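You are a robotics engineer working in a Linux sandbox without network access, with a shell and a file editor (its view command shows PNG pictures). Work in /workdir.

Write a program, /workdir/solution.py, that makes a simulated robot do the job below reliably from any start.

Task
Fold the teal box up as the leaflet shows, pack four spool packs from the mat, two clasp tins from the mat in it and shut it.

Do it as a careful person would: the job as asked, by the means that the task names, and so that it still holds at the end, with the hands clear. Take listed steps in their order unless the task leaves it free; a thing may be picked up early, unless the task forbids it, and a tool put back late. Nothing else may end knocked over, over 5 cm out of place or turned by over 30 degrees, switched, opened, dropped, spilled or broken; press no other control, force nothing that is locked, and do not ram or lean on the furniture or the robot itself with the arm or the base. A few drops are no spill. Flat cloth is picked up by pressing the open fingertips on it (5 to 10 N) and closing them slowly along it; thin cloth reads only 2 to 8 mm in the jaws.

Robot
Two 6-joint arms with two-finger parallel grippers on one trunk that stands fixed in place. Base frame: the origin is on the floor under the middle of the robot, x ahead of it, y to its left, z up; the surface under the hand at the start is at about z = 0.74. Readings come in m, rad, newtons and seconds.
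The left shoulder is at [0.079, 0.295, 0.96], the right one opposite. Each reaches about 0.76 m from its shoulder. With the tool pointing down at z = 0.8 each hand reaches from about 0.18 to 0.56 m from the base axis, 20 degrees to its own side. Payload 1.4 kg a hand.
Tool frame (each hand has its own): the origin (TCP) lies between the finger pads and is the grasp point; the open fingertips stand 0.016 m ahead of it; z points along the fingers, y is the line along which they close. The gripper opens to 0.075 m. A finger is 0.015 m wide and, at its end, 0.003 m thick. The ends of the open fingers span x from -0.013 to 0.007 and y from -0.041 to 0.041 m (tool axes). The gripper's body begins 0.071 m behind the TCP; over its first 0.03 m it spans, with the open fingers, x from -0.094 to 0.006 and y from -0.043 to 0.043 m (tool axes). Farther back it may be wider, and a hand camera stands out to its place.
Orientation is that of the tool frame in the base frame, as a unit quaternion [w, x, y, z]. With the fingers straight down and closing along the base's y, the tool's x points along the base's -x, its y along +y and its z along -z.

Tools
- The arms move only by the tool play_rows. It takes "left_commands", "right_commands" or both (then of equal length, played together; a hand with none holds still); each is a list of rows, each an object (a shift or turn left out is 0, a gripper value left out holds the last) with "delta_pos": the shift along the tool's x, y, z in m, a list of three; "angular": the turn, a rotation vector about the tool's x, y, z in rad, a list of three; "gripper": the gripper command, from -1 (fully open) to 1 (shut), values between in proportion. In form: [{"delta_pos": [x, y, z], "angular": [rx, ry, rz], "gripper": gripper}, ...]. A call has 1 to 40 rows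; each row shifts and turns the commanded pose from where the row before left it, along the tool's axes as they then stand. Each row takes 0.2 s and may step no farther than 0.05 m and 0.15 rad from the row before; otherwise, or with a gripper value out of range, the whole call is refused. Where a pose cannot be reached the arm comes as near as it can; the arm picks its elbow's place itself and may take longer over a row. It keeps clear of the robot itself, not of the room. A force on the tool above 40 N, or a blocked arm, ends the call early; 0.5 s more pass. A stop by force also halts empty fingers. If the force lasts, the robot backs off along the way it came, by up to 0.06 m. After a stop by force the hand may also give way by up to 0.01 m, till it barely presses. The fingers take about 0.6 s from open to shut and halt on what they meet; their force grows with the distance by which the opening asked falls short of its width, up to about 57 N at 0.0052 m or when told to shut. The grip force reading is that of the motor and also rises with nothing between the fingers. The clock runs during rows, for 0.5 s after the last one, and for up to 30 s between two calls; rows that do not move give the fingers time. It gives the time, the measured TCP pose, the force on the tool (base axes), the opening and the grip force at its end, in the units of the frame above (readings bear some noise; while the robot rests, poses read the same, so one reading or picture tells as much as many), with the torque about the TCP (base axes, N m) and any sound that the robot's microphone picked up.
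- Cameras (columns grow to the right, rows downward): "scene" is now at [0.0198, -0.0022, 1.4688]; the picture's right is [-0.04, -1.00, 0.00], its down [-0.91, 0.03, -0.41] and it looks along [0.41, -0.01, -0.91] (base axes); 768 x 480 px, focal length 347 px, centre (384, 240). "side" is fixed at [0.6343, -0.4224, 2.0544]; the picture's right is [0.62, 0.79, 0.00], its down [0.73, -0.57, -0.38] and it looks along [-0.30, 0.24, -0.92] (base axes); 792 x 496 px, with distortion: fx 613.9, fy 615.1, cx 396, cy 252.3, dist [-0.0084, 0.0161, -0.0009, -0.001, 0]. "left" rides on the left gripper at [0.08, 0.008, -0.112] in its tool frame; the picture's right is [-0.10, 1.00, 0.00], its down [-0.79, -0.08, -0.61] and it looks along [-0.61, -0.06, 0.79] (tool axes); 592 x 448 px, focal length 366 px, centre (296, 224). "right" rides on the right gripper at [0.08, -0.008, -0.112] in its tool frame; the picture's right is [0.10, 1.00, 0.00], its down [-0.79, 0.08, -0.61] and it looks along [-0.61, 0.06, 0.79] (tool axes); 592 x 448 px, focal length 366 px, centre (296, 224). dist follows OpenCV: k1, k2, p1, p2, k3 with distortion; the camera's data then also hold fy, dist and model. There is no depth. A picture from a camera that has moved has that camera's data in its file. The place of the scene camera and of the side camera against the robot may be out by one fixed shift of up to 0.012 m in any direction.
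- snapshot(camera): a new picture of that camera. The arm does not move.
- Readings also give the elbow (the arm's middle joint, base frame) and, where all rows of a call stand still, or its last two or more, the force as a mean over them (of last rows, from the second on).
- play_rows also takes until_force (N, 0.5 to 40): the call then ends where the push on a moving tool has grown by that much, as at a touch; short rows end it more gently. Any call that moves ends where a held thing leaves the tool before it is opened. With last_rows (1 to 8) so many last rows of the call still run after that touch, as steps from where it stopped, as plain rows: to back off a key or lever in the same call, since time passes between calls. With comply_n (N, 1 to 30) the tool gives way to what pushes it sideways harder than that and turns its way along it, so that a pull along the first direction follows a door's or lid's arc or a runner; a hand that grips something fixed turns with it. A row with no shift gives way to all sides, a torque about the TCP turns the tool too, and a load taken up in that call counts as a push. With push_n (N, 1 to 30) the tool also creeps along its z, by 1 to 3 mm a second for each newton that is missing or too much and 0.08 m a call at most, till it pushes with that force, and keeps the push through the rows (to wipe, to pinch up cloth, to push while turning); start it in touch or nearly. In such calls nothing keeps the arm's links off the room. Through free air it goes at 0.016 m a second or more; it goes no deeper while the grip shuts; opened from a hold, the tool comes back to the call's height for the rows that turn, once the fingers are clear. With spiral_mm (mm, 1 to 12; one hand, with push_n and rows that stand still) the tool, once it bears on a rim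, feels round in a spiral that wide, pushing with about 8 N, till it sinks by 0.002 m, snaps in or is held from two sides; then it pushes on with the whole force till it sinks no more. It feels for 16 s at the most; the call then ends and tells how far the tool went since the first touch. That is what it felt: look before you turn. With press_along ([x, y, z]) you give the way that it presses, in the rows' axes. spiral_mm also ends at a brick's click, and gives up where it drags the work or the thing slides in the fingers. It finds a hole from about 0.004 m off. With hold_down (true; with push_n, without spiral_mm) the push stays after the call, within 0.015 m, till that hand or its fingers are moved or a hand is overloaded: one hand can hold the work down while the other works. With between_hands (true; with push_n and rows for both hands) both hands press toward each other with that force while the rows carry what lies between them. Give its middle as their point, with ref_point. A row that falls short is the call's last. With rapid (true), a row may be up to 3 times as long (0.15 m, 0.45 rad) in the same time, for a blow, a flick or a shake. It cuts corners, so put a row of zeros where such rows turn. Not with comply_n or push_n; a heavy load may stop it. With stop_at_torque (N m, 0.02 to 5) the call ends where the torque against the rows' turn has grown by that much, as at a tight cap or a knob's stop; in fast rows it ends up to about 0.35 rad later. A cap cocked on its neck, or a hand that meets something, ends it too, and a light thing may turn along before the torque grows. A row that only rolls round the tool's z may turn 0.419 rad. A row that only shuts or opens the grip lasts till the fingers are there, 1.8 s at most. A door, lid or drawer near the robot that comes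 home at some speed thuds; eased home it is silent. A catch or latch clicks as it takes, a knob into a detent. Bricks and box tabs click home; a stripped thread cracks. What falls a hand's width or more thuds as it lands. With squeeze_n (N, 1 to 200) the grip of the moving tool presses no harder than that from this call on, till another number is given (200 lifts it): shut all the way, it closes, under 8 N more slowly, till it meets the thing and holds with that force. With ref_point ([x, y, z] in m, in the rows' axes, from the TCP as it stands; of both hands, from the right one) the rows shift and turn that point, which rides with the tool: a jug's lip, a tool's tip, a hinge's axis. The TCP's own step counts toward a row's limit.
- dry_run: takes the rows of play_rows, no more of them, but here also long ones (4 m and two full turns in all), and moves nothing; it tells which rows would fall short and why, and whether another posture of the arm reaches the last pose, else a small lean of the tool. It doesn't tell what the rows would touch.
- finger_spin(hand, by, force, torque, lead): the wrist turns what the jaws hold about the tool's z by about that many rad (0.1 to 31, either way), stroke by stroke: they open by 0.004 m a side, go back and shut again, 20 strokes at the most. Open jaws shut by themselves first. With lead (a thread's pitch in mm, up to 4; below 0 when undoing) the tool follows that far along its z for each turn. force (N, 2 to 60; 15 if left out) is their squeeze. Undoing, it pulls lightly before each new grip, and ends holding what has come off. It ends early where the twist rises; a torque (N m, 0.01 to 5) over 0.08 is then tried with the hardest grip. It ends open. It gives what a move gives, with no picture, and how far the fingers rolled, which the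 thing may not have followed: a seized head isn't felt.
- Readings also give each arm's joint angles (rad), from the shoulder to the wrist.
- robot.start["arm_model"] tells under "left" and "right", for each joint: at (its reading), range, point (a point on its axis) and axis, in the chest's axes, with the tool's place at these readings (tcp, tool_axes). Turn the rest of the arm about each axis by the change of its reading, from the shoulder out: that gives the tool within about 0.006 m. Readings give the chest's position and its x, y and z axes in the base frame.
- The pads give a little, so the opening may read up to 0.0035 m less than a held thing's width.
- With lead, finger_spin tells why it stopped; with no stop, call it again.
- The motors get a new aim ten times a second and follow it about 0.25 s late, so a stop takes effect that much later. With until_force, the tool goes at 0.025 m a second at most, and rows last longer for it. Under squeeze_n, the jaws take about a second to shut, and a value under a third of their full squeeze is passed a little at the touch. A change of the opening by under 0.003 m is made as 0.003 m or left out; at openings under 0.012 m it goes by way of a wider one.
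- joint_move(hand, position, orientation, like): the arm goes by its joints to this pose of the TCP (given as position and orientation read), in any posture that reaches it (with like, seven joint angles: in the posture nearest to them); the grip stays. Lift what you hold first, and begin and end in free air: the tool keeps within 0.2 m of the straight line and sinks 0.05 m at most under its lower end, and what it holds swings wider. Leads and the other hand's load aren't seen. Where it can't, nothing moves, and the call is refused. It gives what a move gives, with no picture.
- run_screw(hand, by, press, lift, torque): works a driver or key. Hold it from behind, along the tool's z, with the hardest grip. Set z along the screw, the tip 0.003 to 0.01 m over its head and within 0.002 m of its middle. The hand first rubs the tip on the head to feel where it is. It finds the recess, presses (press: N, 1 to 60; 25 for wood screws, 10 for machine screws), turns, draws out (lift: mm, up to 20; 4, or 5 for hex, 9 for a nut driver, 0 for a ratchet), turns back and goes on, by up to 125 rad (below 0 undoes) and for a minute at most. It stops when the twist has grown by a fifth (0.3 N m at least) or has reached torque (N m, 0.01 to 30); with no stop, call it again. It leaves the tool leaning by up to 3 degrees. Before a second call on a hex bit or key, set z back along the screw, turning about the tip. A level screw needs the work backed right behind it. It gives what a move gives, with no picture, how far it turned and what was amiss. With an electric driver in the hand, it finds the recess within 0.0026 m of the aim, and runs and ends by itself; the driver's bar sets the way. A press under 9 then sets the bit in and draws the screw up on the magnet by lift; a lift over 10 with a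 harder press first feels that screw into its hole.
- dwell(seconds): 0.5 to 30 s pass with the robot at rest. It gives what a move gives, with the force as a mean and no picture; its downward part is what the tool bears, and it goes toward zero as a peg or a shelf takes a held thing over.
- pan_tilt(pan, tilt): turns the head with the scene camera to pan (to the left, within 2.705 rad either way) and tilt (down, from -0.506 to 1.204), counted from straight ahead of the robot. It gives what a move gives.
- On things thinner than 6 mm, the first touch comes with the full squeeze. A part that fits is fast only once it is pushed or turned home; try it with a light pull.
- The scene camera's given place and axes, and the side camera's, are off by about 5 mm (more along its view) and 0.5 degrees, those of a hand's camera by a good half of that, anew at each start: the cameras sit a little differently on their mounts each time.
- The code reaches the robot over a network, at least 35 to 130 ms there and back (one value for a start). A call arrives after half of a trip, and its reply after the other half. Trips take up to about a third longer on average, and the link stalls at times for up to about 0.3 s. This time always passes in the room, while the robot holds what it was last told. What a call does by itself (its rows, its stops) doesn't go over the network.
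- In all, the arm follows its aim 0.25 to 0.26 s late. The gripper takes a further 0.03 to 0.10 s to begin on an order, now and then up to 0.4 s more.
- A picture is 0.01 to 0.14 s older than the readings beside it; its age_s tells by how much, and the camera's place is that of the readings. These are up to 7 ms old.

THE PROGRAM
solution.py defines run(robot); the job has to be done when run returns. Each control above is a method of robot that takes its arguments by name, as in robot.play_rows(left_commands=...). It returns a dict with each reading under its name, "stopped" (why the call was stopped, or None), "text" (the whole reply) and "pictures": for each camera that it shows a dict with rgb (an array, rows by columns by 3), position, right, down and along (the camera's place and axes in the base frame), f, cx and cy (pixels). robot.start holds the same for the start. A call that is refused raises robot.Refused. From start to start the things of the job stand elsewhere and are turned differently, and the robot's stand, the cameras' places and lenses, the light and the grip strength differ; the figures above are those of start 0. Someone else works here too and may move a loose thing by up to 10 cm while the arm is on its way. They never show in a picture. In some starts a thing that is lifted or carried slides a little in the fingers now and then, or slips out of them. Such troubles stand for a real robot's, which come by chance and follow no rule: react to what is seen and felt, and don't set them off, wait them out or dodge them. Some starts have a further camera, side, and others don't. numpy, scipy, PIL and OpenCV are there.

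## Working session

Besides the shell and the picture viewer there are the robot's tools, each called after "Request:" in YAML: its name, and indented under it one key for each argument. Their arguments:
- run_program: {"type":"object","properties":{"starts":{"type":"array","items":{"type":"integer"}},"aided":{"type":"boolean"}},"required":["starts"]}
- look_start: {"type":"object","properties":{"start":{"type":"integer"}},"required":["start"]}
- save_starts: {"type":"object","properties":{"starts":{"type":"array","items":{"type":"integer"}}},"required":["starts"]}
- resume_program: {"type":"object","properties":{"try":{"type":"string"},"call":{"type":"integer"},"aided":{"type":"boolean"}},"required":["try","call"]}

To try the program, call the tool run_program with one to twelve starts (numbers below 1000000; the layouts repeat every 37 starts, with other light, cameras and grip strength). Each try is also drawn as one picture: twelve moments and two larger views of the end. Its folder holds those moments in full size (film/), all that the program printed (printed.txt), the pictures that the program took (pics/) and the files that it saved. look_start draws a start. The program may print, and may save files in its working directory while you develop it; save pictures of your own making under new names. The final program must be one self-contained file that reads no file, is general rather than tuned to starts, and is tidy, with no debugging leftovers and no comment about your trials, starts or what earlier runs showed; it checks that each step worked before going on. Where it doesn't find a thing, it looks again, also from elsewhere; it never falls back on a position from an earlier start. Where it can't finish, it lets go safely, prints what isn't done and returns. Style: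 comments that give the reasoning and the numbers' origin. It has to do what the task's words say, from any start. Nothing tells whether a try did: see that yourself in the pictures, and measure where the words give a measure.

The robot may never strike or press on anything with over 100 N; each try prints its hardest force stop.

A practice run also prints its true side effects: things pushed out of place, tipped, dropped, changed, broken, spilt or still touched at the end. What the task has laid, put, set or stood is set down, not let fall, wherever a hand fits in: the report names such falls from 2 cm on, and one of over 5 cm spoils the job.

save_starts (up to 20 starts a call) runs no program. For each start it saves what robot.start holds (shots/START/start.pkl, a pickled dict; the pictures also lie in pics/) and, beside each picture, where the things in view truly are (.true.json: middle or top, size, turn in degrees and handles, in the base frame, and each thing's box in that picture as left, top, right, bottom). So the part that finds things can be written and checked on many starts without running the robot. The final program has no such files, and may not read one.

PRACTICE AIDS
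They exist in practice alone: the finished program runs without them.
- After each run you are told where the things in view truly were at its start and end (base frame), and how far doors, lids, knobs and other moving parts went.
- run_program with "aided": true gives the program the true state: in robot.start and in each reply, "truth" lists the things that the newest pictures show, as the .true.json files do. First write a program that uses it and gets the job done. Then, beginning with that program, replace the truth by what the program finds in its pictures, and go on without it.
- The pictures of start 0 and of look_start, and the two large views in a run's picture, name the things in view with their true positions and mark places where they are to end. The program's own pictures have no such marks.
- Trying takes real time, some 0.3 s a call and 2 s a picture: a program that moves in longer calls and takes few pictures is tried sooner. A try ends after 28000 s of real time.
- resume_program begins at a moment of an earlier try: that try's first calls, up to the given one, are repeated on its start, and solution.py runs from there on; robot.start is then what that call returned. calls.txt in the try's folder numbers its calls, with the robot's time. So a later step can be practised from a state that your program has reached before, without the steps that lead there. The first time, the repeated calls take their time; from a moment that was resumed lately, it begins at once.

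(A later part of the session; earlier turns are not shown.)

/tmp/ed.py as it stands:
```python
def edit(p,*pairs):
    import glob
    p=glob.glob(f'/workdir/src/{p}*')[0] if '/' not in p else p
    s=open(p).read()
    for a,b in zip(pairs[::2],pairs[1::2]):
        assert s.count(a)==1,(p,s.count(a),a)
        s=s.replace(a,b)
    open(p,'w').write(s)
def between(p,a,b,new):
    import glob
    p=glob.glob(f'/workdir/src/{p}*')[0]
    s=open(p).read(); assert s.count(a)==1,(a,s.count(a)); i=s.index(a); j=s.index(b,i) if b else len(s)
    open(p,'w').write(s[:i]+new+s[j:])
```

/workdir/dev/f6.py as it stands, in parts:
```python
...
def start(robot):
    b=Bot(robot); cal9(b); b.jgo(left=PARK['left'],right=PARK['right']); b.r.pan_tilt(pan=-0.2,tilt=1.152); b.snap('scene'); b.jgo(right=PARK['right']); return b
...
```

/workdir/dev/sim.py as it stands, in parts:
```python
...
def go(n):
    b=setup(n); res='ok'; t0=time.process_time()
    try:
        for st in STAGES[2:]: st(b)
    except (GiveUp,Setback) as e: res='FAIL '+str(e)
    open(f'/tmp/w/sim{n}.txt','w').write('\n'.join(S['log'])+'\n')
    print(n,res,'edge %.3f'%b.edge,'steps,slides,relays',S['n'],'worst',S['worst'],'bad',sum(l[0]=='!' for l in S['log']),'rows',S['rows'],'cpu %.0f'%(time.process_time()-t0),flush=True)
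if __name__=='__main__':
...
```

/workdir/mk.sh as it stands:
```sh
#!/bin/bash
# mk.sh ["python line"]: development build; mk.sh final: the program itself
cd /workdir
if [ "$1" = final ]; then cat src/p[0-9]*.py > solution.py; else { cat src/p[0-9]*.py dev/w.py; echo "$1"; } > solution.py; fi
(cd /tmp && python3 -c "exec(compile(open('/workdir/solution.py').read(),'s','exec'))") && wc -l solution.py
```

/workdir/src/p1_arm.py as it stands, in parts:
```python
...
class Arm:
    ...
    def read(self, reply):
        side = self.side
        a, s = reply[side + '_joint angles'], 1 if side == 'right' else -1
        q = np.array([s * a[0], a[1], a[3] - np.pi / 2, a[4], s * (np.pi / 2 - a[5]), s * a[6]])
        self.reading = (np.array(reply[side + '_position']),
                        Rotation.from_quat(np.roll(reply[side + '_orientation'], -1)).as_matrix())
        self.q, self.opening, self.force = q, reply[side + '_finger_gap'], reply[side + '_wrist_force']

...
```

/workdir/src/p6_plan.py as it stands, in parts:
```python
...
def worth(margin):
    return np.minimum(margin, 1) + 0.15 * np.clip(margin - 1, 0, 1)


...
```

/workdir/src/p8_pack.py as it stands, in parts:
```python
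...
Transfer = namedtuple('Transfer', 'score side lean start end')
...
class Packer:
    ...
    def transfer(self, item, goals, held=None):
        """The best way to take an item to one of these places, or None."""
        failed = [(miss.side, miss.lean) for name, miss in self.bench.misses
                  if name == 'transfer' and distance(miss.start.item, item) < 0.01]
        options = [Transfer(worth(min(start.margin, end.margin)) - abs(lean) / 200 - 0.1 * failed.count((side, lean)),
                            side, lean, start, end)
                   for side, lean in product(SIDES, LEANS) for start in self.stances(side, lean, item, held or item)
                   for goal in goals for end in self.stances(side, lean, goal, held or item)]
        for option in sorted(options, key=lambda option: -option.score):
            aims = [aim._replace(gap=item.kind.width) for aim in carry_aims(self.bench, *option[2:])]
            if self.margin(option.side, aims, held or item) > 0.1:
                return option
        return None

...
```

```bash
cd /workdir && python3 - <<'E'
exec(open('/tmp/ed.py').read())
edit('p8',"""        options = [Transfer(worth(min(start.margin, end.margin)) - abs(lean) / 200 - 0.1 * failed.count((side, lean)),
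                            side, lean, start, end)
""","""        options = [Transfer(worth(min(start.margin, end.margin)) - max(lean / 200, -lean / 80)
                            - 0.1 * failed.count((side, lean)), side, lean, start, end)
""")
E
ls dev | tr '\n' ' '; cat dev/f14* | tail -70; ls runs | grep 096
```

```text
base0.py c1.py c10.py c11.py c12.py c13.py c14.py c15.py c16.py c17.py c2.py c3.py c4.py c5.py c6.py c7.py c8.py c9.py d1.py e1.py e10.py e11.py e12.py e13.py e14.py e15.py e16.py e17.py e18.py e19.py e2.py e20.py e21.py e22.py e23.py e24.py e25.py e26.py e27.py e28.py e29.py e3.py e30.py e31.py e32.py e33.py e34.py e35.py e36.py e37.py e38.py e39.py e4.py e40.py e41.py e42.py e43.py e44.py e45.py e46.py e47.py e5.py e6.py e7.py e8.py e9.py f1.py f10.py f11.py f12.py f13.py f14.py f2.py f3.py f4.py f5.py f6.py f7.py f8.py f9.py furniture.pkl geo.py k0.py kin.py l1.py l2.py lg.sh lib.py lifts.py m0.py mock.py mock2.py mon.py rect.py sim.py simall.sh st.sh summ.py t0.py t1.py t10.py t11.py t12.py t13.py t14.py t2.py t20.py t21.py t22.py t3.py t4.py t5.py t6.py t7.py t8.py t9.py v1.py w.py x1.py x2.py def shut(b,B,K,u=0,lean=15):
    h='left'; A=b.L; C=Crease(B.p(u,0.0865,0),B.v,-B.u,0.06,lean); LH=np.array([-0.173,0.055]); dp=np.zeros(3)
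    def at(al,ph,fi=1,fo=0,off=0,r=0.028,oo=0):
        c=LH+0.163*cs(al); I=c-0.016*cs(al)+(0.002+off)*cs(al+90); O=c+r*cs(al-ph)+(0.002+off+oo)*cs(al-ph+90); return two(C,I,O,fi*cs(al-90),fo*cs(al-ph-90))
    def go(t,tag,k=0.5,**kw):
        nonlocal dp
        b.go(left=(t[0]+dp,)+t[1:],**kw); e=t[0]-A.pose()[0]; dp=np.clip(dp+k*e,-0.012,0.012); tell2(b,C,tag+' e%s'%(e*1000).round().astype(int),h)
    t=at(32,68,0,0,0.012); b.jgo(left=(t[0]+UP*0.03+B.v*0.03,)+t[1:3]); sync(b,h); go(t,'near',v=0.008); go(at(31,70,0.7,0),'take',v=0.008)
    back=lambda O,t=-15,f=0:two(K,np.array(O)-cs(t)*0.0015,np.array(O)+cs(t)*0.0015,Fo=(-f,0))
    p,R=b.R.goal[:2]; b.go(right=[(p+UP*0.025-B.v*0.02,R),back((0.03,0.09)),back((0.02,0.035)),back((0.006,0.035))]); tell2(b,K,'backstop','right'); B=true_frame(b)
    for al,ph,fo,r in((29,85,1.5,0.028),(26,100,3,0.028),(22,108,4,0.028),(18,108,4,0.028),(14,106,4,0.025),(11,102,3,0.02)):
        go(at(al,ph,1,fo,r=r),'tuck%d,%d'%(al,ph),right=back((0.005,0.035),f=fo*0.7),v=0.006,gv=0.005)
    I=LH+0.147*cs(10)+[0,0.002]; go(two(C,I,I+0.05*cs(-13),(0,-1.5)),'free',right=back((0.005,0.035),f=2),v=0.006,gv=0.005)
    for al,f in((6,2),(2,3),(0,5),(0,8)):
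        I=LH+0.147*cs(al)+[0,0.002]; go(two(C,I,I+0.05*cs(-13),(0,-f)),'press%d'%al,k=0.3,right=back((0.005,0.035),f=3),v=0.006,gv=0.008); print(b.last.get('heard'))
    b.go(left=[b.L.goal[:2]+(b.L.gap,b.L.wr)]*15); b.snap('scene'); b.snap('left'); b.snap('right')
    p,R=b.L.goal; b.go(left=[(p,R),(p+UP*0.04,R)],v=0.004); tell2(b,C,'off',h); b.snap('left')
    b.go(right=[back((0.03,0.035)),back((0.04,0.12))],v=0.004); tell2(b,C,'off',h)
096_start9
```

```bash
cd /workdir && while pgrep -f dev/sim.py >/dev/null; do sleep 5; done; sort -n /tmp/w/simA.txt /tmp/w/simB.txt | sed -E 's/steps,slides,relays //; s/edge //' | cut -c1-120
```

```text
Still running in the background as job /tmp/bash_jobs.1000/278013f0131d (pid 16384).
```

```bash
cd /workdir; pgrep -af dev/sim.py | cut -c1-80; sort -n /tmp/w/simA.txt /tmp/w/simB.txt | sed -E 's/steps,slides,relays //; s/edge //' | cut -c1-120
```

```text
0 FAIL only 5 of the 6 items are packed 0.183 [24, 21, 1] worst (0.62, 'near wall') bad 0 rows 6055 cpu 58
1 ok 0.280 [25, 11, 0] worst (0.86, 'far front ear') bad 0 rows 5778 cpu 44
2 ok 0.278 [25, 9, 2] worst (0.91, 'far front ear') bad 0 rows 5734 cpu 51
3 ok 0.199 [25, 7, 2] worst (0.83, 'near front ear') bad 0 rows 5619 cpu 38
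4 ok 0.235 [25, 9, 1] worst (0.57, 'near wall') bad 0 rows 5542 cpu 42
5 ok 0.238 [25, 10, 1] worst (0.92, 'near wall') bad 0 rows 5691 cpu 48
6 ok 0.218 [25, 9, 3] worst (1.3, 'lid') bad 0 rows 6038 cpu 78
7 ok 0.279 [25, 10, 0] worst (0.64, 'near wing') bad 0 rows 5514 cpu 37
8 ok 0.328 [25, 10, 2] worst (0.62, 'far back ear') bad 0 rows 5812 cpu 58
9 ok 0.233 [25, 8, 2] worst (0.91, 'far front ear') bad 0 rows 5653 cpu 45
10 ok 0.231 [25, 7, 1] worst (0.73, 'far front ear') bad 0 rows 5489 cpu 42
11 FAIL only 4 of the 6 items are packed 0.241 [24, 23, 0] worst (0.83, 'near wall') bad 0 rows 5764 cpu 55
12 ok 0.192 [25, 8, 2] worst (0.62, 'far back ear') bad 0 rows 5583 cpu 56
13 ok 0.319 [25, 10, 5] worst (0.62, 'far back ear') bad 0 rows 6145 cpu 45
14 ok 0.282 [25, 8, 2] worst (0.62, 'far back ear') bad 0 rows 5614 cpu 58
15 ok 0.228 [25, 9, 2] worst (1.0, 'far back ear') bad 0 rows 5741 cpu 42
16 ok 0.320 [25, 12, 4] worst (0.62, 'far back ear') bad 0 rows 6172 cpu 51
17 ok 0.333 [25, 10, 3] worst (0.62, 'far back ear') bad 0 rows 5914 cpu 56
18 ok 0.330 [25, 9, 2] worst (0.62, 'far back ear') bad 0 rows 5799 cpu 61
19 ok 0.280 [25, 11, 2] worst (0.62, 'far back ear') bad 0 rows 5899 cpu 44
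20 ok 0.330 [25, 10, 2] worst (0.62, 'far back ear') bad 0 rows 5812 cpu 60
21 ok 0.237 [25, 9, 0] worst (0.64, 'near wing') bad 0 rows 5328 cpu 35
22 ok 0.339 [25, 12, 2] worst (0.85, 'near wing') bad 0 rows 6052 cpu 69
23 ok 0.285 [25, 10, 1] worst (0.95, 'far front ear') bad 0 rows 5706 cpu 40
24 ok 0.191 [25, 10, 1] worst (0.91, 'near front ear') bad 0 rows 5795 cpu 39
25 ok 0.219 [25, 5, 2] worst (0.76, 'far front ear') bad 0 rows 5583 cpu 44
26 ok 0.330 [25, 12, 3] worst (0.1, 'near wing') bad 0 rows 5931 cpu 44
27 ok 0.316 [25, 9, 3] worst (1.02, 'far back ear') bad 0 rows 5831 cpu 61
28 ok 0.226 [25, 7, 1] worst (1.06, 'far front ear') bad 0 rows 5656 cpu 44
29 ok 0.382 [25, 13, 4] worst (0.94, 'far front ear') bad 0 rows 6392 cpu 58
30 ok 0.278 [25, 11, 0] worst (0.58, 'far back ear') bad 0 rows 5542 cpu 37
31 ok 0.185 [25, 7, 1] worst (0.83, 'near front ear') bad 0 rows 5529 cpu 34
32 ok 0.192 [25, 12, 1] worst (0.77, 'far back ear') bad 0 rows 5780 cpu 33
33 ok 0.232 [25, 10, 1] worst (1.06, 'far front ear') bad 0 rows 5634 cpu 38
35 ok 0.188 [25, 8, 0] worst (1.03, 'far back ear') bad 0 rows 5327 cpu 38
```

```bash
cd /workdir && python3 dev/sim.py 11; tail -12 /tmp/w/sim11.txt | cut -c1-120; grep -E "wing|carry|flap" /tmp/w/sim26.txt | tail -18 | cut -c1-120; tail -2 /tmp/w/simA.txt
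```

```text
11 ok edge 0.241 steps,slides,relays [25, 11, 0] worst (0.83, 'near wall') bad 0 rows 5569 cpu 30
   flap           m=3.62 s=0.96 r+1,0 box(321 -290 16) arms 564 slack 0.14 free 37 plan 0.1s run 0.2s
   flap           m=2.56 s=1.15 r+1,0 box(321 -290 16) arms 564 slack 0.14 free 29 plan 0.1s run 0.2s
   carry          m=3.63 s=1.15 r+1,0 box(321 -240 16) arms 484 slack 0.14 free 30 plan 1.4s run 0.1s
   back wall      m=1.25 s=0.98 r+1,22/l+1,0 box(321 -240 16) arms 63 slack 0.14 free 30 plan 0.2s run 0.5s
   spool pack right lean 0 s=1.06 m=2.00/1.42 (360 -18)->(375 -284) arms 376 slack 0.15 free 56 plan 0.2s run 0.2s
   spool pack right lean 8 s=0.99 m=2.94/1.19 (352 76)->(298 -306) arms 292 slack 0.14 free 32 plan 0.2s run 0.2s
   spool pack right lean -10 s=0.91 m=1.45/1.25 (273 -26)->(362 -239) arms 360 slack 0.15 free 56 plan 0.2s run 0.2s
   spool pack right lean -10 s=0.88 m=1.05/1.19 (264 68)->(285 -261) arms 279 slack 0.14 free 55 plan 0.1s run 0.2s
   clasp tin right lean 24 s=0.96 m=3.33/1.54 (439 84)->(348 -189) arms 327 slack 0.15 free 50 plan 0.4s run 0.2s
   clasp tin right lean 24 s=0.96 m=6.61/1.54 (448 -9)->(271 -211) arms 385 slack 0.17 free 39 plan 0.2s run 0.1s
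   carry          m=2.04 s=1.08 r+1,22 box(381 -190 -16) arms 519 slack 0.14 free 30 plan 0.7s run 0.2s
   lid            m=1.26 s=0.88 r+1,22/l-1,25 box(381 -190 -16) arms 19 slack 0.14 free 32 plan 0.1s run 0.7s
   carry          m=5.31 s=1.15 r+1,0 box(470 -415 24) arms 549 slack 0.14 free 29 plan 1.0s run 0.1s
   carry          m=5.45 s=1.15 r+1,0 box(470 -265 16) arms 547 slack 0.14 free 29 plan 1.0s run 0.1s
   carry          m=2.25 s=1.15 r+1,0 box(455 -190 0) arms 511 slack 0.14 free 31 plan 1.1s run 0.1s
   carry          m=2.25 s=1.15 r+1,0 box(380 -215 32) arms 511 slack 0.14 free 32 plan 1.7s run 0.1s
   near wing      m=2.03 s=1.08 r+1,15 box(380 -215 32) arms 564 slack 0.14 free 37 plan 0.2s run 0.2s
   near wing      m=2.05 s=1.08 r+1,15 box(380 -215 32) arms 564 slack 0.14 free 36 plan 0.2s run 0.2s
   carry          m=1.37 s=1.06 r-1,0 box(530 -190 -56) arms 459 slack 0.14 free 32 plan 2.0s run 0.2s
   far wing       m=2.55 s=1.15 r+1,0 box(530 -190 -56) arms 539 slack 0.14 free 38 plan 0.2s run 0.2s
   far wing       m=2.55 s=1.15 r+1,0 box(530 -190 -56) arms 539 slack 0.14 free 37 plan 0.2s run 0.2s
   far wing       m=2.32 s=1.15 r+1,0 box(530 -190 -56) arms 506 slack 0.14 free 32 plan 0.3s run 0.3s
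   far wing       m=2.26 s=1.15 r+1,0 box(530 -190 -56) arms 502 slack 0.14 free 32 plan 0.2s run 0.2s
   carry          m=3.40 s=1.08 r-1,22 box(575 -190 -64) arms 471 slack 0.14 free 29 plan 1.6s run 0.1s
   near wing      m=0.10 s=0.08 r-1,0 box(575 -190 -64) arms 472 slack 0.14 free 32 plan 1.6s run 0.3s
   carry          m=3.40 s=1.08 r-1,22 box(545 -190 -24) arms 480 slack 0.14 free 29 plan 1.7s run 0.2s
   flap           m=2.21 s=1.12 r+1,0 box(545 -190 -24) arms 564 slack 0.14 free 38 plan 0.1s run 0.2s
   flap           m=2.21 s=1.12 r+1,0 box(545 -190 -24) arms 564 slack 0.14 free 37 plan 0.1s run 0.2s
   flap           m=4.20 s=1.15 r+1,0 box(545 -190 -24) arms 564 slack 0.14 free 29 plan 0.1s run 0.2s
   carry          m=4.00 s=1.15 r-1,0 box(410 -165 0) arms 415 slack 0.14 free 30 plan 2.1s run 0.1s
30 ok edge 0.278 steps,slides,relays [25, 11, 0] worst (0.58, 'far back ear') bad 0 rows 5542 cpu 37
32 ok edge 0.192 steps,slides,relays [25, 12, 1] worst (0.77, 'far back ear') bad 0 rows 5780 cpu 33
```

```bash
cd /workdir && pkill -f dev/sim.py; ./mk.sh "CAP=3900" && rm -rf /tmp/src_107 && cp -r src /tmp/src_107
```

```text
2513 solution.py
```

Request:
run_program:
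  starts: [0,38,39,41,42,45,48,49,53,54,56,61]
  aided: true

```text
start 0: the program ran to its end; ended at 1831 s after 651 calls; force stops 0; side effects: none; picture: runs/107_start0/film.png
truly, at the start (base frame, m): teal box middle [0.339, -0.163, 0.741], turned 158.0 degrees; spool pack middle [0.359, 0.207, 0.759], turned -101.0 degrees; teal box inside top [0.338, -0.165, 0.743], turned 158.0 degrees; spool pack middle [0.272, 0.22, 0.759], turned -95.0 degrees; spool pack middle [0.257, 0.127, 0.759], turned -104.0 degrees; spool pack middle [0.344, 0.114, 0.759], turned -93.0 degrees; clasp tin middle [0.431, 0.1, 0.756], turned -99.0 degrees; clasp tin middle [0.446, 0.193, 0.756], turned -99.0 degrees; teal box front wall middle [0.382, -0.059, 0.741], turned to -0.0 degrees (shut 90.0, open 0.0); teal box right side middle [0.225, -0.116, 0.741], turned to 0.0 degrees (shut 90.0, open 0.0); teal box right front ear middle [0.268, -0.013, 0.741], turned to -0.0 degrees (shut 90.0, open 0.0); teal box wall top middle [0.393, -0.031, 0.741], turned to -0.0 degrees (shut 90.0, open 0.0); teal box inner wall middle [0.404, -0.004, 0.741], turned to -0.0 degrees (shut 90.0, open 0.0); mat middle [0.352, 0.16, 0.742], turned -99.0 degrees; teal box back wall middle [0.296, -0.268, 0.741], turned to -0.0 degrees (shut 90.0, open 0.0); teal box right back ear middle [0.182, -0.221, 0.741], turned to 0.0 degrees (shut 90.0, open 0.0)
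truly, at the end (base frame, m): teal box middle [0.388, -0.141, 0.741], turned -178.0 degrees; spool pack middle [0.43, -0.199, 0.757], turned 4.0 degrees; teal box inside top [0.388, -0.142, 0.743], turned -178.0 degrees; spool pack middle [0.348, -0.202, 0.757], turned 1.0 degrees; spool pack middle [0.43, -0.15, 0.757], turned -179.0 degrees; spool pack middle [0.347, -0.147, 0.757], turned -2.0 degrees; clasp tin middle [0.428, -0.096, 0.754], turned -46.0 degrees; clasp tin middle [0.346, -0.103, 0.754], turned -128.0 degrees; teal box right back ear middle [0.323, -0.226, 0.768], turned to 89.5 degrees (shut 90.0, open 0.0); mat middle [0.352, 0.16, 0.742], turned -99.0 degrees; teal box back wall middle [0.39, -0.228, 0.768], turned to 87.7 degrees (shut 90.0, open 0.0)
truly, parts that move: teal box front wall turns from 90 (shut) to 0 (open) degrees: -0 at the start, -2.8 to 90.5 on the way, 89.5 at the end; teal box right side turns from 90 (shut) to 0 (open) degrees: 0 at the start, 0 to 148.4 on the way, 90.4 at the end; teal box right front ear turns from 90 (shut) to 0 (open) degrees: -0 at the start, -28.1 to 154.6 on the way, 89.6 at the end; teal box wall top turns from 90 (shut) to 0 (open) degrees: -0 at the start, -0.3 to 97.5 on the way, 80.8 at the end; teal box inner wall turns from 90 (shut) to 0 (open) degrees: -0 at the start, -0 to 108.9 on the way, 98.3 at the end; teal box back wall turns from 90 (shut) to 0 (open) degrees: -0 at the start, -1.4 to 90.5 on the way, 87.7 at the end; teal box right back ear turns from 90 (shut) to 0 (open) degrees: 0 at the start, -28.5 to 153.8 on the way, 89.5 at the end; teal box lid flap turns from 90 (shut) to 0 (open) degrees: 0 at the start, 0 to 114.2 on the way, 85.4 at the end
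651 DONE
fW8 fW24 fW87 nW16 nW30 c nW82 nW85 c nbe91 nfe89 c ffe89 c fbe92 c wt31 c FW47 c iw97 ng10 ng24 c fg21 fg90 c ng84 ng86 c fl10 fl23 fl64 BW33 ir ir il il ir ir il c lid97 | [380 -137 2] fW=90 nW=90 ffe=90 nfe=90 fbe=90 nbe=90 FW=90 wt=83 iw=97 BW=91 lid=97 fl=87 fg=89 ng=89 2562s

start 38: the program ran to its end; ended at 2106 s after 758 calls; force stops 0; side effects: none; picture: runs/107_start38/film.png
truly, at the start (base frame, m): teal box middle [0.434, -0.23, 0.741], turned -179.0 degrees; spool pack middle [0.458, 0.065, 0.759], turned -77.0 degrees; teal box inside top [0.434, -0.232, 0.743], turned -179.0 degrees; spool pack middle [0.359, 0.148, 0.759], turned -79.0 degrees; spool pack middle [0.447, 0.159, 0.759], turned -85.0 degrees; spool pack middle [0.371, 0.055, 0.759], turned -88.0 degrees; clasp tin middle [0.534, 0.169, 0.756], turned -83.0 degrees; clasp tin middle [0.545, 0.076, 0.756], turned -83.0 degrees; teal box right front ear middle [0.309, -0.119, 0.741], turned to -0.0 degrees (shut 90.0, open 0.0); teal box wall top middle [0.432, -0.087, 0.741], turned to -0.0 degrees (shut 90.0, open 0.0); teal box front wall middle [0.432, -0.117, 0.741], turned to -0.0 degrees (shut 90.0, open 0.0); teal box inner wall middle [0.432, -0.057, 0.741], turned to -0.0 degrees (shut 90.0, open 0.0); teal box right side middle [0.311, -0.232, 0.741], turned to 0.0 degrees (shut 90.0, open 0.0); teal box left front ear middle [0.555, -0.116, 0.741], turned to -0.0 degrees (shut 90.0, open 0.0); teal box right back ear middle [0.312, -0.344, 0.741], turned to 0.0 degrees (shut 90.0, open 0.0); mat middle [0.452, 0.112, 0.742], turned -83.0 degrees
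truly, at the end (base frame, m): teal box middle [0.391, -0.136, 0.741], turned 180.0 degrees; spool pack middle [0.35, -0.195, 0.757], turned 0.0 degrees; teal box inside top [0.391, -0.137, 0.743], turned 180.0 degrees; spool pack middle [0.431, -0.189, 0.757], turned 179.0 degrees; spool pack middle [0.43, -0.142, 0.757], turned 0.0 degrees; spool pack middle [0.349, -0.139, 0.757], turned 176.0 degrees; clasp tin middle [0.35, -0.094, 0.754], turned -109.0 degrees; clasp tin middle [0.43, -0.094, 0.754], turned -150.0 degrees; teal box right back ear middle [0.323, -0.219, 0.768], turned to 89.6 degrees (shut 90.0, open 0.0); teal box back wall middle [0.39, -0.223, 0.768], turned to 88.7 degrees (shut 90.0, open 0.0)
truly, parts that move: teal box right front ear turns from 90 (shut) to 0 (open) degrees: -0 at the start, -37 to 154.7 on the way, 89.6 at the end; teal box wall top turns from 90 (shut) to 0 (open) degrees: -0 at the start, -0.2 to 97.5 on the way, 90.8 at the end; teal box front wall turns from 90 (shut) to 0 (open) degrees: -0 at the start, -1.7 to 90.5 on the way, 89.5 at the end; teal box inner wall turns from 90 (shut) to 0 (open) degrees: -0 at the start, -0.1 to 109.4 on the way, 88.4 at the end; teal box right side turns from 90 (shut) to 0 (open) degrees: 0 at the start, 0 to 150.6 on the way, 89.8 at the end; teal box left front ear turns from 90 (shut) to 0 (open) degrees: -0 at the start, -36.1 to 154.4 on the way, 89.6 at the end; teal box right back ear turns from 90 (shut) to 0 (open) degrees: 0 at the start, -37.4 to 153.8 on the way, 89.6 at the end; teal box right lid wing turns from 90 (shut) to 0 (open) degrees: 0 at the start, 0 to 152.7 on the way, 90.9 at the end
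367 inner wall: left hand out of reach, approached as far as the arm can: row 2 (row 2: the arm would meet the oth
693 clasp tin: the clasp tin seems to have been moved
758 DONE
d fW11 fW24 fW88 c nW12 nW24 nW61 c nW89 c nbe91 nfe90 c ffe90 c fbe91 c wt32 FW51 c iw97 t t t ng13 ng28 c fg10 fg23 fg89 c ng83 ng88 fl11 fl23 fl19 fl18 c fl66 c BW33 ir ir ir il il il ir ir c lid93 | [395 -137 -0] fW=90 nW=90 ffe=90 nfe=90 fbe=90 nbe=90 FW=90 wt=83 iw=97 BW=91 lid=93 fl=87 fg=89 ng=89 2778s

start 39: the program ran to its end; ended at 2401 s after 850 calls; force stops 1, the hardest at 40 N; side effects: none; picture: runs/107_start39/film.png
truly, at the start (base frame, m): teal box middle [0.476, -0.126, 0.741], turned -170.0 degrees; spool pack middle [0.499, 0.161, 0.759], turned -94.0 degrees; teal box inside top [0.476, -0.128, 0.743], turned -170.0 degrees; spool pack middle [0.412, 0.176, 0.759], turned -105.0 degrees; spool pack middle [0.515, 0.253, 0.759], turned -102.0 degrees; spool pack middle [0.429, 0.268, 0.759], turned -96.0 degrees; clasp tin middle [0.586, 0.145, 0.756], turned -100.0 degrees; clasp tin middle [0.602, 0.238, 0.756], turned -100.0 degrees; teal box right front ear middle [0.336, -0.036, 0.741], turned to -0.0 degrees (shut 90.0, open 0.0); teal box right side middle [0.355, -0.147, 0.741], turned to 0.0 degrees (shut 90.0, open 0.0); mat middle [0.507, 0.207, 0.742], turned -100.0 degrees; teal box wall top middle [0.452, 0.015, 0.741], turned to -0.0 degrees (shut 90.0, open 0.0); teal box front wall middle [0.457, -0.014, 0.741], turned to -0.0 degrees (shut 90.0, open 0.0); teal box inner wall middle [0.446, 0.044, 0.741], turned to -0.0 degrees (shut 90.0, open 0.0); teal box right back ear middle [0.374, -0.258, 0.741], turned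 to 0.0 degrees (shut 90.0, open 0.0); teal box back wall middle [0.496, -0.238, 0.741], turned to -0.0 degrees (shut 90.0, open 0.0)
truly, at the end (base frame, m): teal box middle [0.368, -0.139, 0.741], turned -178.0 degrees; spool pack middle [0.33, -0.2, 0.757], turned 2.0 degrees; teal box inside top [0.368, -0.141, 0.743], turned -178.0 degrees; spool pack middle [0.408, -0.194, 0.757], turned 1.0 degrees; spool pack middle [0.322, -0.146, 0.757], turned 179.0 degrees; spool pack middle [0.409, -0.149, 0.757], turned -179.0 degrees; clasp tin middle [0.325, -0.102, 0.754], turned -170.0 degrees; clasp tin middle [0.405, -0.099, 0.754], turned 172.0 degrees; teal box right back ear middle [0.303, -0.225, 0.768], turned to 89.5 degrees (shut 90.0, open 0.0); teal box back wall middle [0.371, -0.227, 0.768], turned to 88.3 degrees (shut 90.0, open 0.0); teal box left back ear middle [0.438, -0.221, 0.768], turned to 89.5 degrees (shut 90.0, open 0.0); teal box right lid wing middle [0.276, -0.146, 0.77], turned to 88.5 degrees (shut 90.0, open 0.0); teal box right side middle [0.271, -0.142, 0.768], turned to 89.9 degrees (shut 90.0, open 0.0)
truly, parts that move: teal box right front ear turns from 90 (shut) to 0 (open) degrees: -0 at the start, -34.8 to 155.1 on the way, 89.6 at the end; teal box right side turns from 90 (shut) to 0 (open) degrees: 0 at the start, 0 to 150 on the way, 89.9 at the end; teal box wall top turns from 90 (shut) to 0 (open) degrees: -0 at the start, -0.3 to 98.7 on the way, 91.2 at the end; teal box front wall turns from 90 (shut) to 0 (open) degrees: -0 at the start, -2.4 to 90.6 on the way, 89.5 at the end; teal box inner wall turns from 90 (shut) to 0 (open) degrees: -0 at the start, -0.6 to 110.3 on the way, 88 at the end; teal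 box right back ear turns from 90 (shut) to 0 (open) degrees: 0 at the start, -35.1 to 154.5 on the way, 89.5 at the end; teal box back wall turns from 90 (shut) to 0 (open) degrees: -0 at the start, -0.5 to 90.5 on the way, 88.3 at the end; teal box right lid wing turns from 90 (shut) to 0 (open) degrees: 0 at the start, 0 to 152.6 on the way, 88.5 at the end
511 near wing: stopped in row 1 (right hand): the force on the tool passed its limit at 40 N (the readings are fro
850 DONE
d nW9 nW24 nW66 c nW89 fW9 fW24 fW88 c nbe93 nfe89 ffe90 c fbe92 c wt33 FW52 FW54 FW56 c FW52 c iw97 t t c t ng10 ng11 ng27 c fg10 fg22 fg89 fg93 c ng85 fl18 fl30 fl24 fl23 c fl63 c BW28 il ir il ir il il il il c lid91 | [373 -139 2] fW=90 nW=90 ffe=90 nfe=90 fbe=90 nbe=90 FW=90 wt=83 iw=97 BW=91 lid=91 fl=84 fg=89 ng=89 3238s

start 41: the program ran to its end; ended at 2822 s after 1049 calls; force stops 0; side effects: none; picture: runs/107_start41/film.png
truly, at the start (base frame, m): teal box middle [0.399, -0.215, 0.741], turned -170.0 degrees; spool pack middle [0.41, 0.11, 0.759], turned -88.0 degrees; teal box inside top [0.399, -0.216, 0.743], turned -170.0 degrees; spool pack middle [0.328, 0.21, 0.759], turned -90.0 degrees; spool pack middle [0.416, 0.204, 0.759], turned -96.0 degrees; spool pack middle [0.322, 0.116, 0.759], turned -99.0 degrees; clasp tin middle [0.497, 0.105, 0.756], turned -94.0 degrees; clasp tin middle [0.503, 0.198, 0.756], turned -94.0 degrees; teal box front wall middle [0.378, -0.103, 0.741], turned to -0.0 degrees (shut 90.0, open 0.0); teal box wall top middle [0.373, -0.074, 0.741], turned to -0.0 degrees (shut 90.0, open 0.0); teal box right front ear middle [0.257, -0.126, 0.741], turned to -0.0 degrees (shut 90.0, open 0.0); teal box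 inner wall middle [0.368, -0.045, 0.741], turned to -0.0 degrees (shut 90.0, open 0.0); mat middle [0.413, 0.157, 0.742], turned -94.0 degrees; teal box right side middle [0.277, -0.237, 0.741], turned to 0.0 degrees (shut 90.0, open 0.0); teal box left front ear middle [0.5, -0.082, 0.741], turned to -0.0 degrees (shut 90.0, open 0.0); teal box left side middle [0.52, -0.193, 0.741], turned to 0.0 degrees (shut 90.0, open 0.0)
truly, at the end (base frame, m): teal box middle [0.402, -0.091, 0.741], turned 157.0 degrees; spool pack middle [0.419, -0.155, 0.757], turned 157.0 degrees; teal box inside top [0.401, -0.093, 0.743], turned 157.0 degrees; spool pack middle [0.341, -0.125, 0.757], turned -27.0 degrees; spool pack middle [0.356, -0.066, 0.757], turned -32.0 degrees; spool pack middle [0.438, -0.114, 0.757], turned 157.0 degrees; clasp tin middle [0.382, -0.031, 0.754], turned -131.0 degrees; clasp tin middle [0.457, -0.064, 0.754], turned -72.0 degrees; teal box lid flap middle [0.354, -0.203, 0.943], turned to 75.3 degrees (shut 90.0, open 0.0); teal box lid middle [0.348, -0.216, 0.855], turned to 48.0 degrees (shut 90.0, open 0.0); teal box left lid wing middle [0.442, -0.234, 0.86], turned to 87.3 degrees (shut 90.0, open 0.0); teal box right lid wing middle [0.271, -0.161, 0.86], turned to 88.4 degrees (shut 90.0, open 0.0); teal box back wall middle [0.359, -0.19, 0.758], turned to 37.2 degrees (shut 90.0, open 0.0); mat middle [0.413, 0.157, 0.742], turned -94.0 degrees; teal box left back ear middle [0.431, -0.194, 0.768], turned to 90.6 degrees (shut 90.0, open 0.0); teal box right back ear middle [0.307, -0.141, 0.768], turned to 90.2 degrees (shut 90.0, open 0.0)
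truly, parts that move: teal box front wall turns from 90 (shut) to 0 (open) degrees: -0 at the start, -2.5 to 90.5 on the way, 89.5 at the end; teal box wall top turns from 90 (shut) to 0 (open) degrees: -0 at the start, -0.3 to 98.6 on the way, 91 at the end; teal box right front ear turns from 90 (shut) to 0 (open) degrees: -0 at the start, -34.5 to 154.8 on the way, 89.6 at the end; teal box inner wall turns from 90 (shut) to 0 (open) degrees: -0 at the start, -1.4 to 109.2 on the way, 88.3 at the end; teal box right side turns from 90 (shut) to 0 (open) degrees: 0 at the start, 0 to 149.9 on the way, 89.5 at the end; teal box left front ear turns from 90 (shut) to 0 (open) degrees: -0 at the start, -43 to 154.7 on the way, 89.6 at the end; teal box left side turns from 90 (shut) to 0 (open) degrees: 0 at the start, 0 to 151.9 on the way, 89.8 at the end; teal box right lid wing turns from 90 (shut) to 0 (open) degrees: 0 at the start, 0 to 151 on the way, 88.4 at the end
364 front wall: stopped in row 3 (left hand): the arm was blocked (hand on something outside); the commanded pose 
447 inner wall: left hand out of reach, approached as far as the arm can: row 2 (row 2: the arm would meet the oth
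481 tabs: stopped in row 1 (right hand): the held thing left the tool; the commanded pose is now the measured one
794 spool pack: the spool pack seems to have been moved
927 lid: the wings do not go in
960 lid: the wings do not go in
983 lid: the wings do not go in
1006 lid: the wings do not go in
1039 lid: the wings do not go in
1049 Not done: time cap.
nW2 fW4 fW5 d fW19 fW88 c nW3 nW5 nW16 nW29 c nW81 fW92 nW88 c nbe92 nfe88 fbe91 c ffe90 c wt21 FW-1 c FW53 c iw97 t t t ng6 ng17 ng31 c fg25 fg90 ng82 ng86 fl14 fl21 fl13 fl12 c fl9 c fl10 fl11 c fl16 c c BW33 ir il ir ir il il il ir lid49 lid53 lid50 c lid46 lid80 lid40 c lid60 | [411 -92 -24] fW=90 nW=90 ffe=90 nfe=90 fbe=90 nbe=90 FW=90 wt=83 iw=97 BW=27 lid=60 fl=72 fg=89 ng=89 3900s

start 42: the program ran to its end; ended at 1892 s after 689 calls; force stops 0; side effects: none; picture: runs/107_start42/film.png
truly, at the start (base frame, m): teal box middle [0.398, -0.197, 0.741], turned -156.0 degrees; spool pack middle [0.395, 0.188, 0.759], turned -105.0 degrees; teal box inside top [0.398, -0.198, 0.743], turned -156.0 degrees; spool pack middle [0.289, 0.115, 0.759], turned -108.0 degrees; spool pack middle [0.375, 0.096, 0.759], turned -97.0 degrees; spool pack middle [0.309, 0.207, 0.759], turned -99.0 degrees; clasp tin middle [0.461, 0.077, 0.756], turned -103.0 degrees; clasp tin middle [0.481, 0.168, 0.756], turned -103.0 degrees; mat middle [0.385, 0.142, 0.742], turned -103.0 degrees; teal box right front ear middle [0.24, -0.144, 0.741], turned to -0.0 degrees (shut 90.0, open 0.0); teal box front wall middle [0.352, -0.093, 0.741], turned to -0.0 degrees (shut 90.0, open 0.0); teal box wall top middle [0.34, -0.066, 0.741], turned to -0.0 degrees (shut 90.0, open 0.0); teal box inner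 wall middle [0.328, -0.039, 0.741], turned to -0.0 degrees (shut 90.0, open 0.0); teal box right side middle [0.285, -0.246, 0.741], turned to 0.0 degrees (shut 90.0, open 0.0); teal box left front ear middle [0.465, -0.044, 0.741], turned to -0.0 degrees (shut 90.0, open 0.0); teal box left side middle [0.51, -0.147, 0.741], turned to 0.0 degrees (shut 90.0, open 0.0)
truly, at the end (base frame, m): teal box middle [0.381, -0.147, 0.741], turned -180.0 degrees; spool pack middle [0.422, -0.206, 0.757], turned 1.0 degrees; teal box inside top [0.381, -0.149, 0.743], turned -180.0 degrees; spool pack middle [0.342, -0.205, 0.757], turned 0.0 degrees; spool pack middle [0.425, -0.158, 0.757], turned 179.0 degrees; spool pack middle [0.339, -0.156, 0.757], turned -6.0 degrees; clasp tin middle [0.418, -0.106, 0.754], turned -48.0 degrees; clasp tin middle [0.347, -0.112, 0.754], turned -168.0 degrees; teal box right back ear middle [0.314, -0.231, 0.768], turned to 89.7 degrees (shut 90.0, open 0.0); teal box back wall middle [0.382, -0.234, 0.768], turned to 88.4 degrees (shut 90.0, open 0.0); teal box left back ear middle [0.449, -0.23, 0.768], turned to 89.5 degrees (shut 90.0, open 0.0); teal box right lid wing middle [0.288, -0.152, 0.77], turned to 88.1 degrees (shut 90.0, open 0.0); mat middle [0.385, 0.142, 0.742], turned -103.0 degrees
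truly, parts that move: teal box right front ear turns from 90 (shut) to 0 (open) degrees: -0 at the start, -33.3 to 154.9 on the way, 89.6 at the end; teal box front wall turns from 90 (shut) to 0 (open) degrees: -0 at the start, -1 to 90.6 on the way, 89.5 at the end; teal box wall top turns from 90 (shut) to 0 (open) degrees: -0 at the start, -0.3 to 98.2 on the way, 82 at the end; teal box inner wall turns from 90 (shut) to 0 (open) degrees: -0 at the start, -0 to 104.9 on the way, 97.1 at the end; teal box right side turns from 90 (shut) to 0 (open) degrees: 0 at the start, 0 to 149.6 on the way, 88.7 at the end; teal box left front ear turns from 90 (shut) to 0 (open) degrees: -0 at the start, -31.4 to 154.6 on the way, 89.6 at the end; teal box left side turns from 90 (shut) to 0 (open) degrees: 0 at the start, 0 to 149.3 on the way, 89.7 at the end; teal box right lid wing turns from 90 (shut) to 0 (open) degrees: 0 at the start, 0 to 150.6 on the way, 88.1 at the end
689 DONE
nW9 nW24 nW67 c nW88 fW9 fW26 fW87 c nbe89 nfe91 fbe90 c ffe90 c wt27 FW52 FW53 c FW52 c iw97 ng13 ng29 c fg12 fg27 fg89 fg92 ng86 fl16 fl25 fl64 c BW29 ir ir il il ir ir il c lid93 | [379 -140 0] fW=90 nW=90 ffe=90 nfe=90 fbe=90 nbe=90 FW=90 wt=83 iw=97 BW=90 lid=93 fl=86 fg=89 ng=89 2581s

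start 45: the program ran to its end; ended at 1956 s after 697 calls; force stops 1, the hardest at 40 N; side effects: none; picture: runs/107_start45/film.png
truly, at the start (base frame, m): teal box middle [0.472, -0.091, 0.741], turned 168.0 degrees; spool pack middle [0.601, 0.283, 0.759], turned 88.0 degrees; teal box inside top [0.472, -0.093, 0.743], turned 168.0 degrees; spool pack middle [0.606, 0.19, 0.759], turned 97.0 degrees; spool pack middle [0.513, 0.278, 0.759], turned 99.0 degrees; spool pack middle [0.518, 0.185, 0.759], turned 91.0 degrees; clasp tin middle [0.43, 0.18, 0.756], turned 93.0 degrees; clasp tin middle [0.425, 0.274, 0.756], turned 93.0 degrees; teal box right side middle [0.352, -0.066, 0.741], turned to -0.0 degrees (shut 90.0, open 0.0); teal box right back ear middle [0.329, -0.176, 0.741], turned to 0.0 degrees (shut 90.0, open 0.0); teal box right front ear middle [0.375, 0.044, 0.741], turned to -0.0 degrees (shut 90.0, open 0.0); teal box back wall middle [0.449, -0.202, 0.741], turned to -0.0 degrees (shut 90.0, open 0.0); teal box right lid wing middle [0.316, -0.288, 0.741], turned to 0.0 degrees (shut 90.0, open 0.0); teal box front wall middle [0.496, 0.02, 0.741], turned to -0.0 degrees (shut 90.0, open 0.0); teal box wall top middle [0.502, 0.049, 0.741], turned to -0.0 degrees (shut 90.0, open 0.0); teal box inner wall middle [0.508, 0.078, 0.741], turned to -0.0 degrees (shut 90.0, open 0.0)
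truly, at the end (base frame, m): teal box middle [0.469, -0.092, 0.741], turned -172.0 degrees; spool pack middle [0.515, -0.144, 0.757], turned -172.0 degrees; teal box inside top [0.469, -0.093, 0.743], turned -172.0 degrees; spool pack middle [0.438, -0.154, 0.757], turned -174.0 degrees; spool pack middle [0.438, -0.106, 0.757], turned 5.0 degrees; spool pack middle [0.515, -0.098, 0.757], turned 9.0 degrees; clasp tin middle [0.425, -0.06, 0.754], turned 75.0 degrees; clasp tin middle [0.504, -0.044, 0.754], turned 139.0 degrees; mat middle [0.516, 0.232, 0.742], turned 93.0 degrees; teal box right back ear middle [0.413, -0.183, 0.768], turned to 90.9 degrees (shut 90.0, open 0.0)
truly, parts that move: teal box right side turns from 90 (shut) to 0 (open) degrees: -0 at the start, -0 to 147.4 on the way, 88.7 at the end; teal box right back ear turns from 90 (shut) to 0 (open) degrees: 0 at the start, -26.6 to 154.5 on the way, 90.9 at the end; teal box right front ear turns from 90 (shut) to 0 (open) degrees: -0 at the start, -26.3 to 154.5 on the way, 89.6 at the end; teal box back wall turns from 90 (shut) to 0 (open) degrees: -0 at the start, -0.7 to 90.5 on the way, 88.9 at the end; teal box right lid wing turns from 90 (shut) to 0 (open) degrees: 0 at the start, 0 to 150.8 on the way, 87.7 at the end; teal box front wall turns from 90 (shut) to 0 (open) degrees: -0 at the start, -2.3 to 90.5 on the way, 89.5 at the end; teal box wall top turns from 90 (shut) to 0 (open) degrees: -0 at the start, -0.1 to 97.3 on the way, 81.6 at the end; teal box inner wall turns from 90 (shut) to 0 (open) degrees: -0 at the start, -0.5 to 99.1 on the way, 97.5 at the end
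482 flap: stopped in row 1 (right hand): the force on the tool passed its limit at 40 N (the readings are from aft
697 DONE
d fW3 fW4 d fW9 fW25 fW87 c nW7 nW23 nW84 fbe90 c nbe91 nfe88 c ffe90 wt32 c FW50 c iw97 c ng8 ng25 c fg11 fg25 fg89 fg92 c ng86 fl-4 fl0 fl19 fl64 c BW32 il ir il ir il il il ir lid90 | [477 -91 8] fW=90 nW=90 ffe=90 nfe=90 fbe=90 nbe=90 FW=90 wt=83 iw=97 BW=92 lid=90 fl=87 fg=89 ng=89 2565s

start 48: the program ran to its end; ended at 2163 s after 826 calls; force stops 4, the hardest at 40 N; side effects: none; picture: runs/107_start48/film.png
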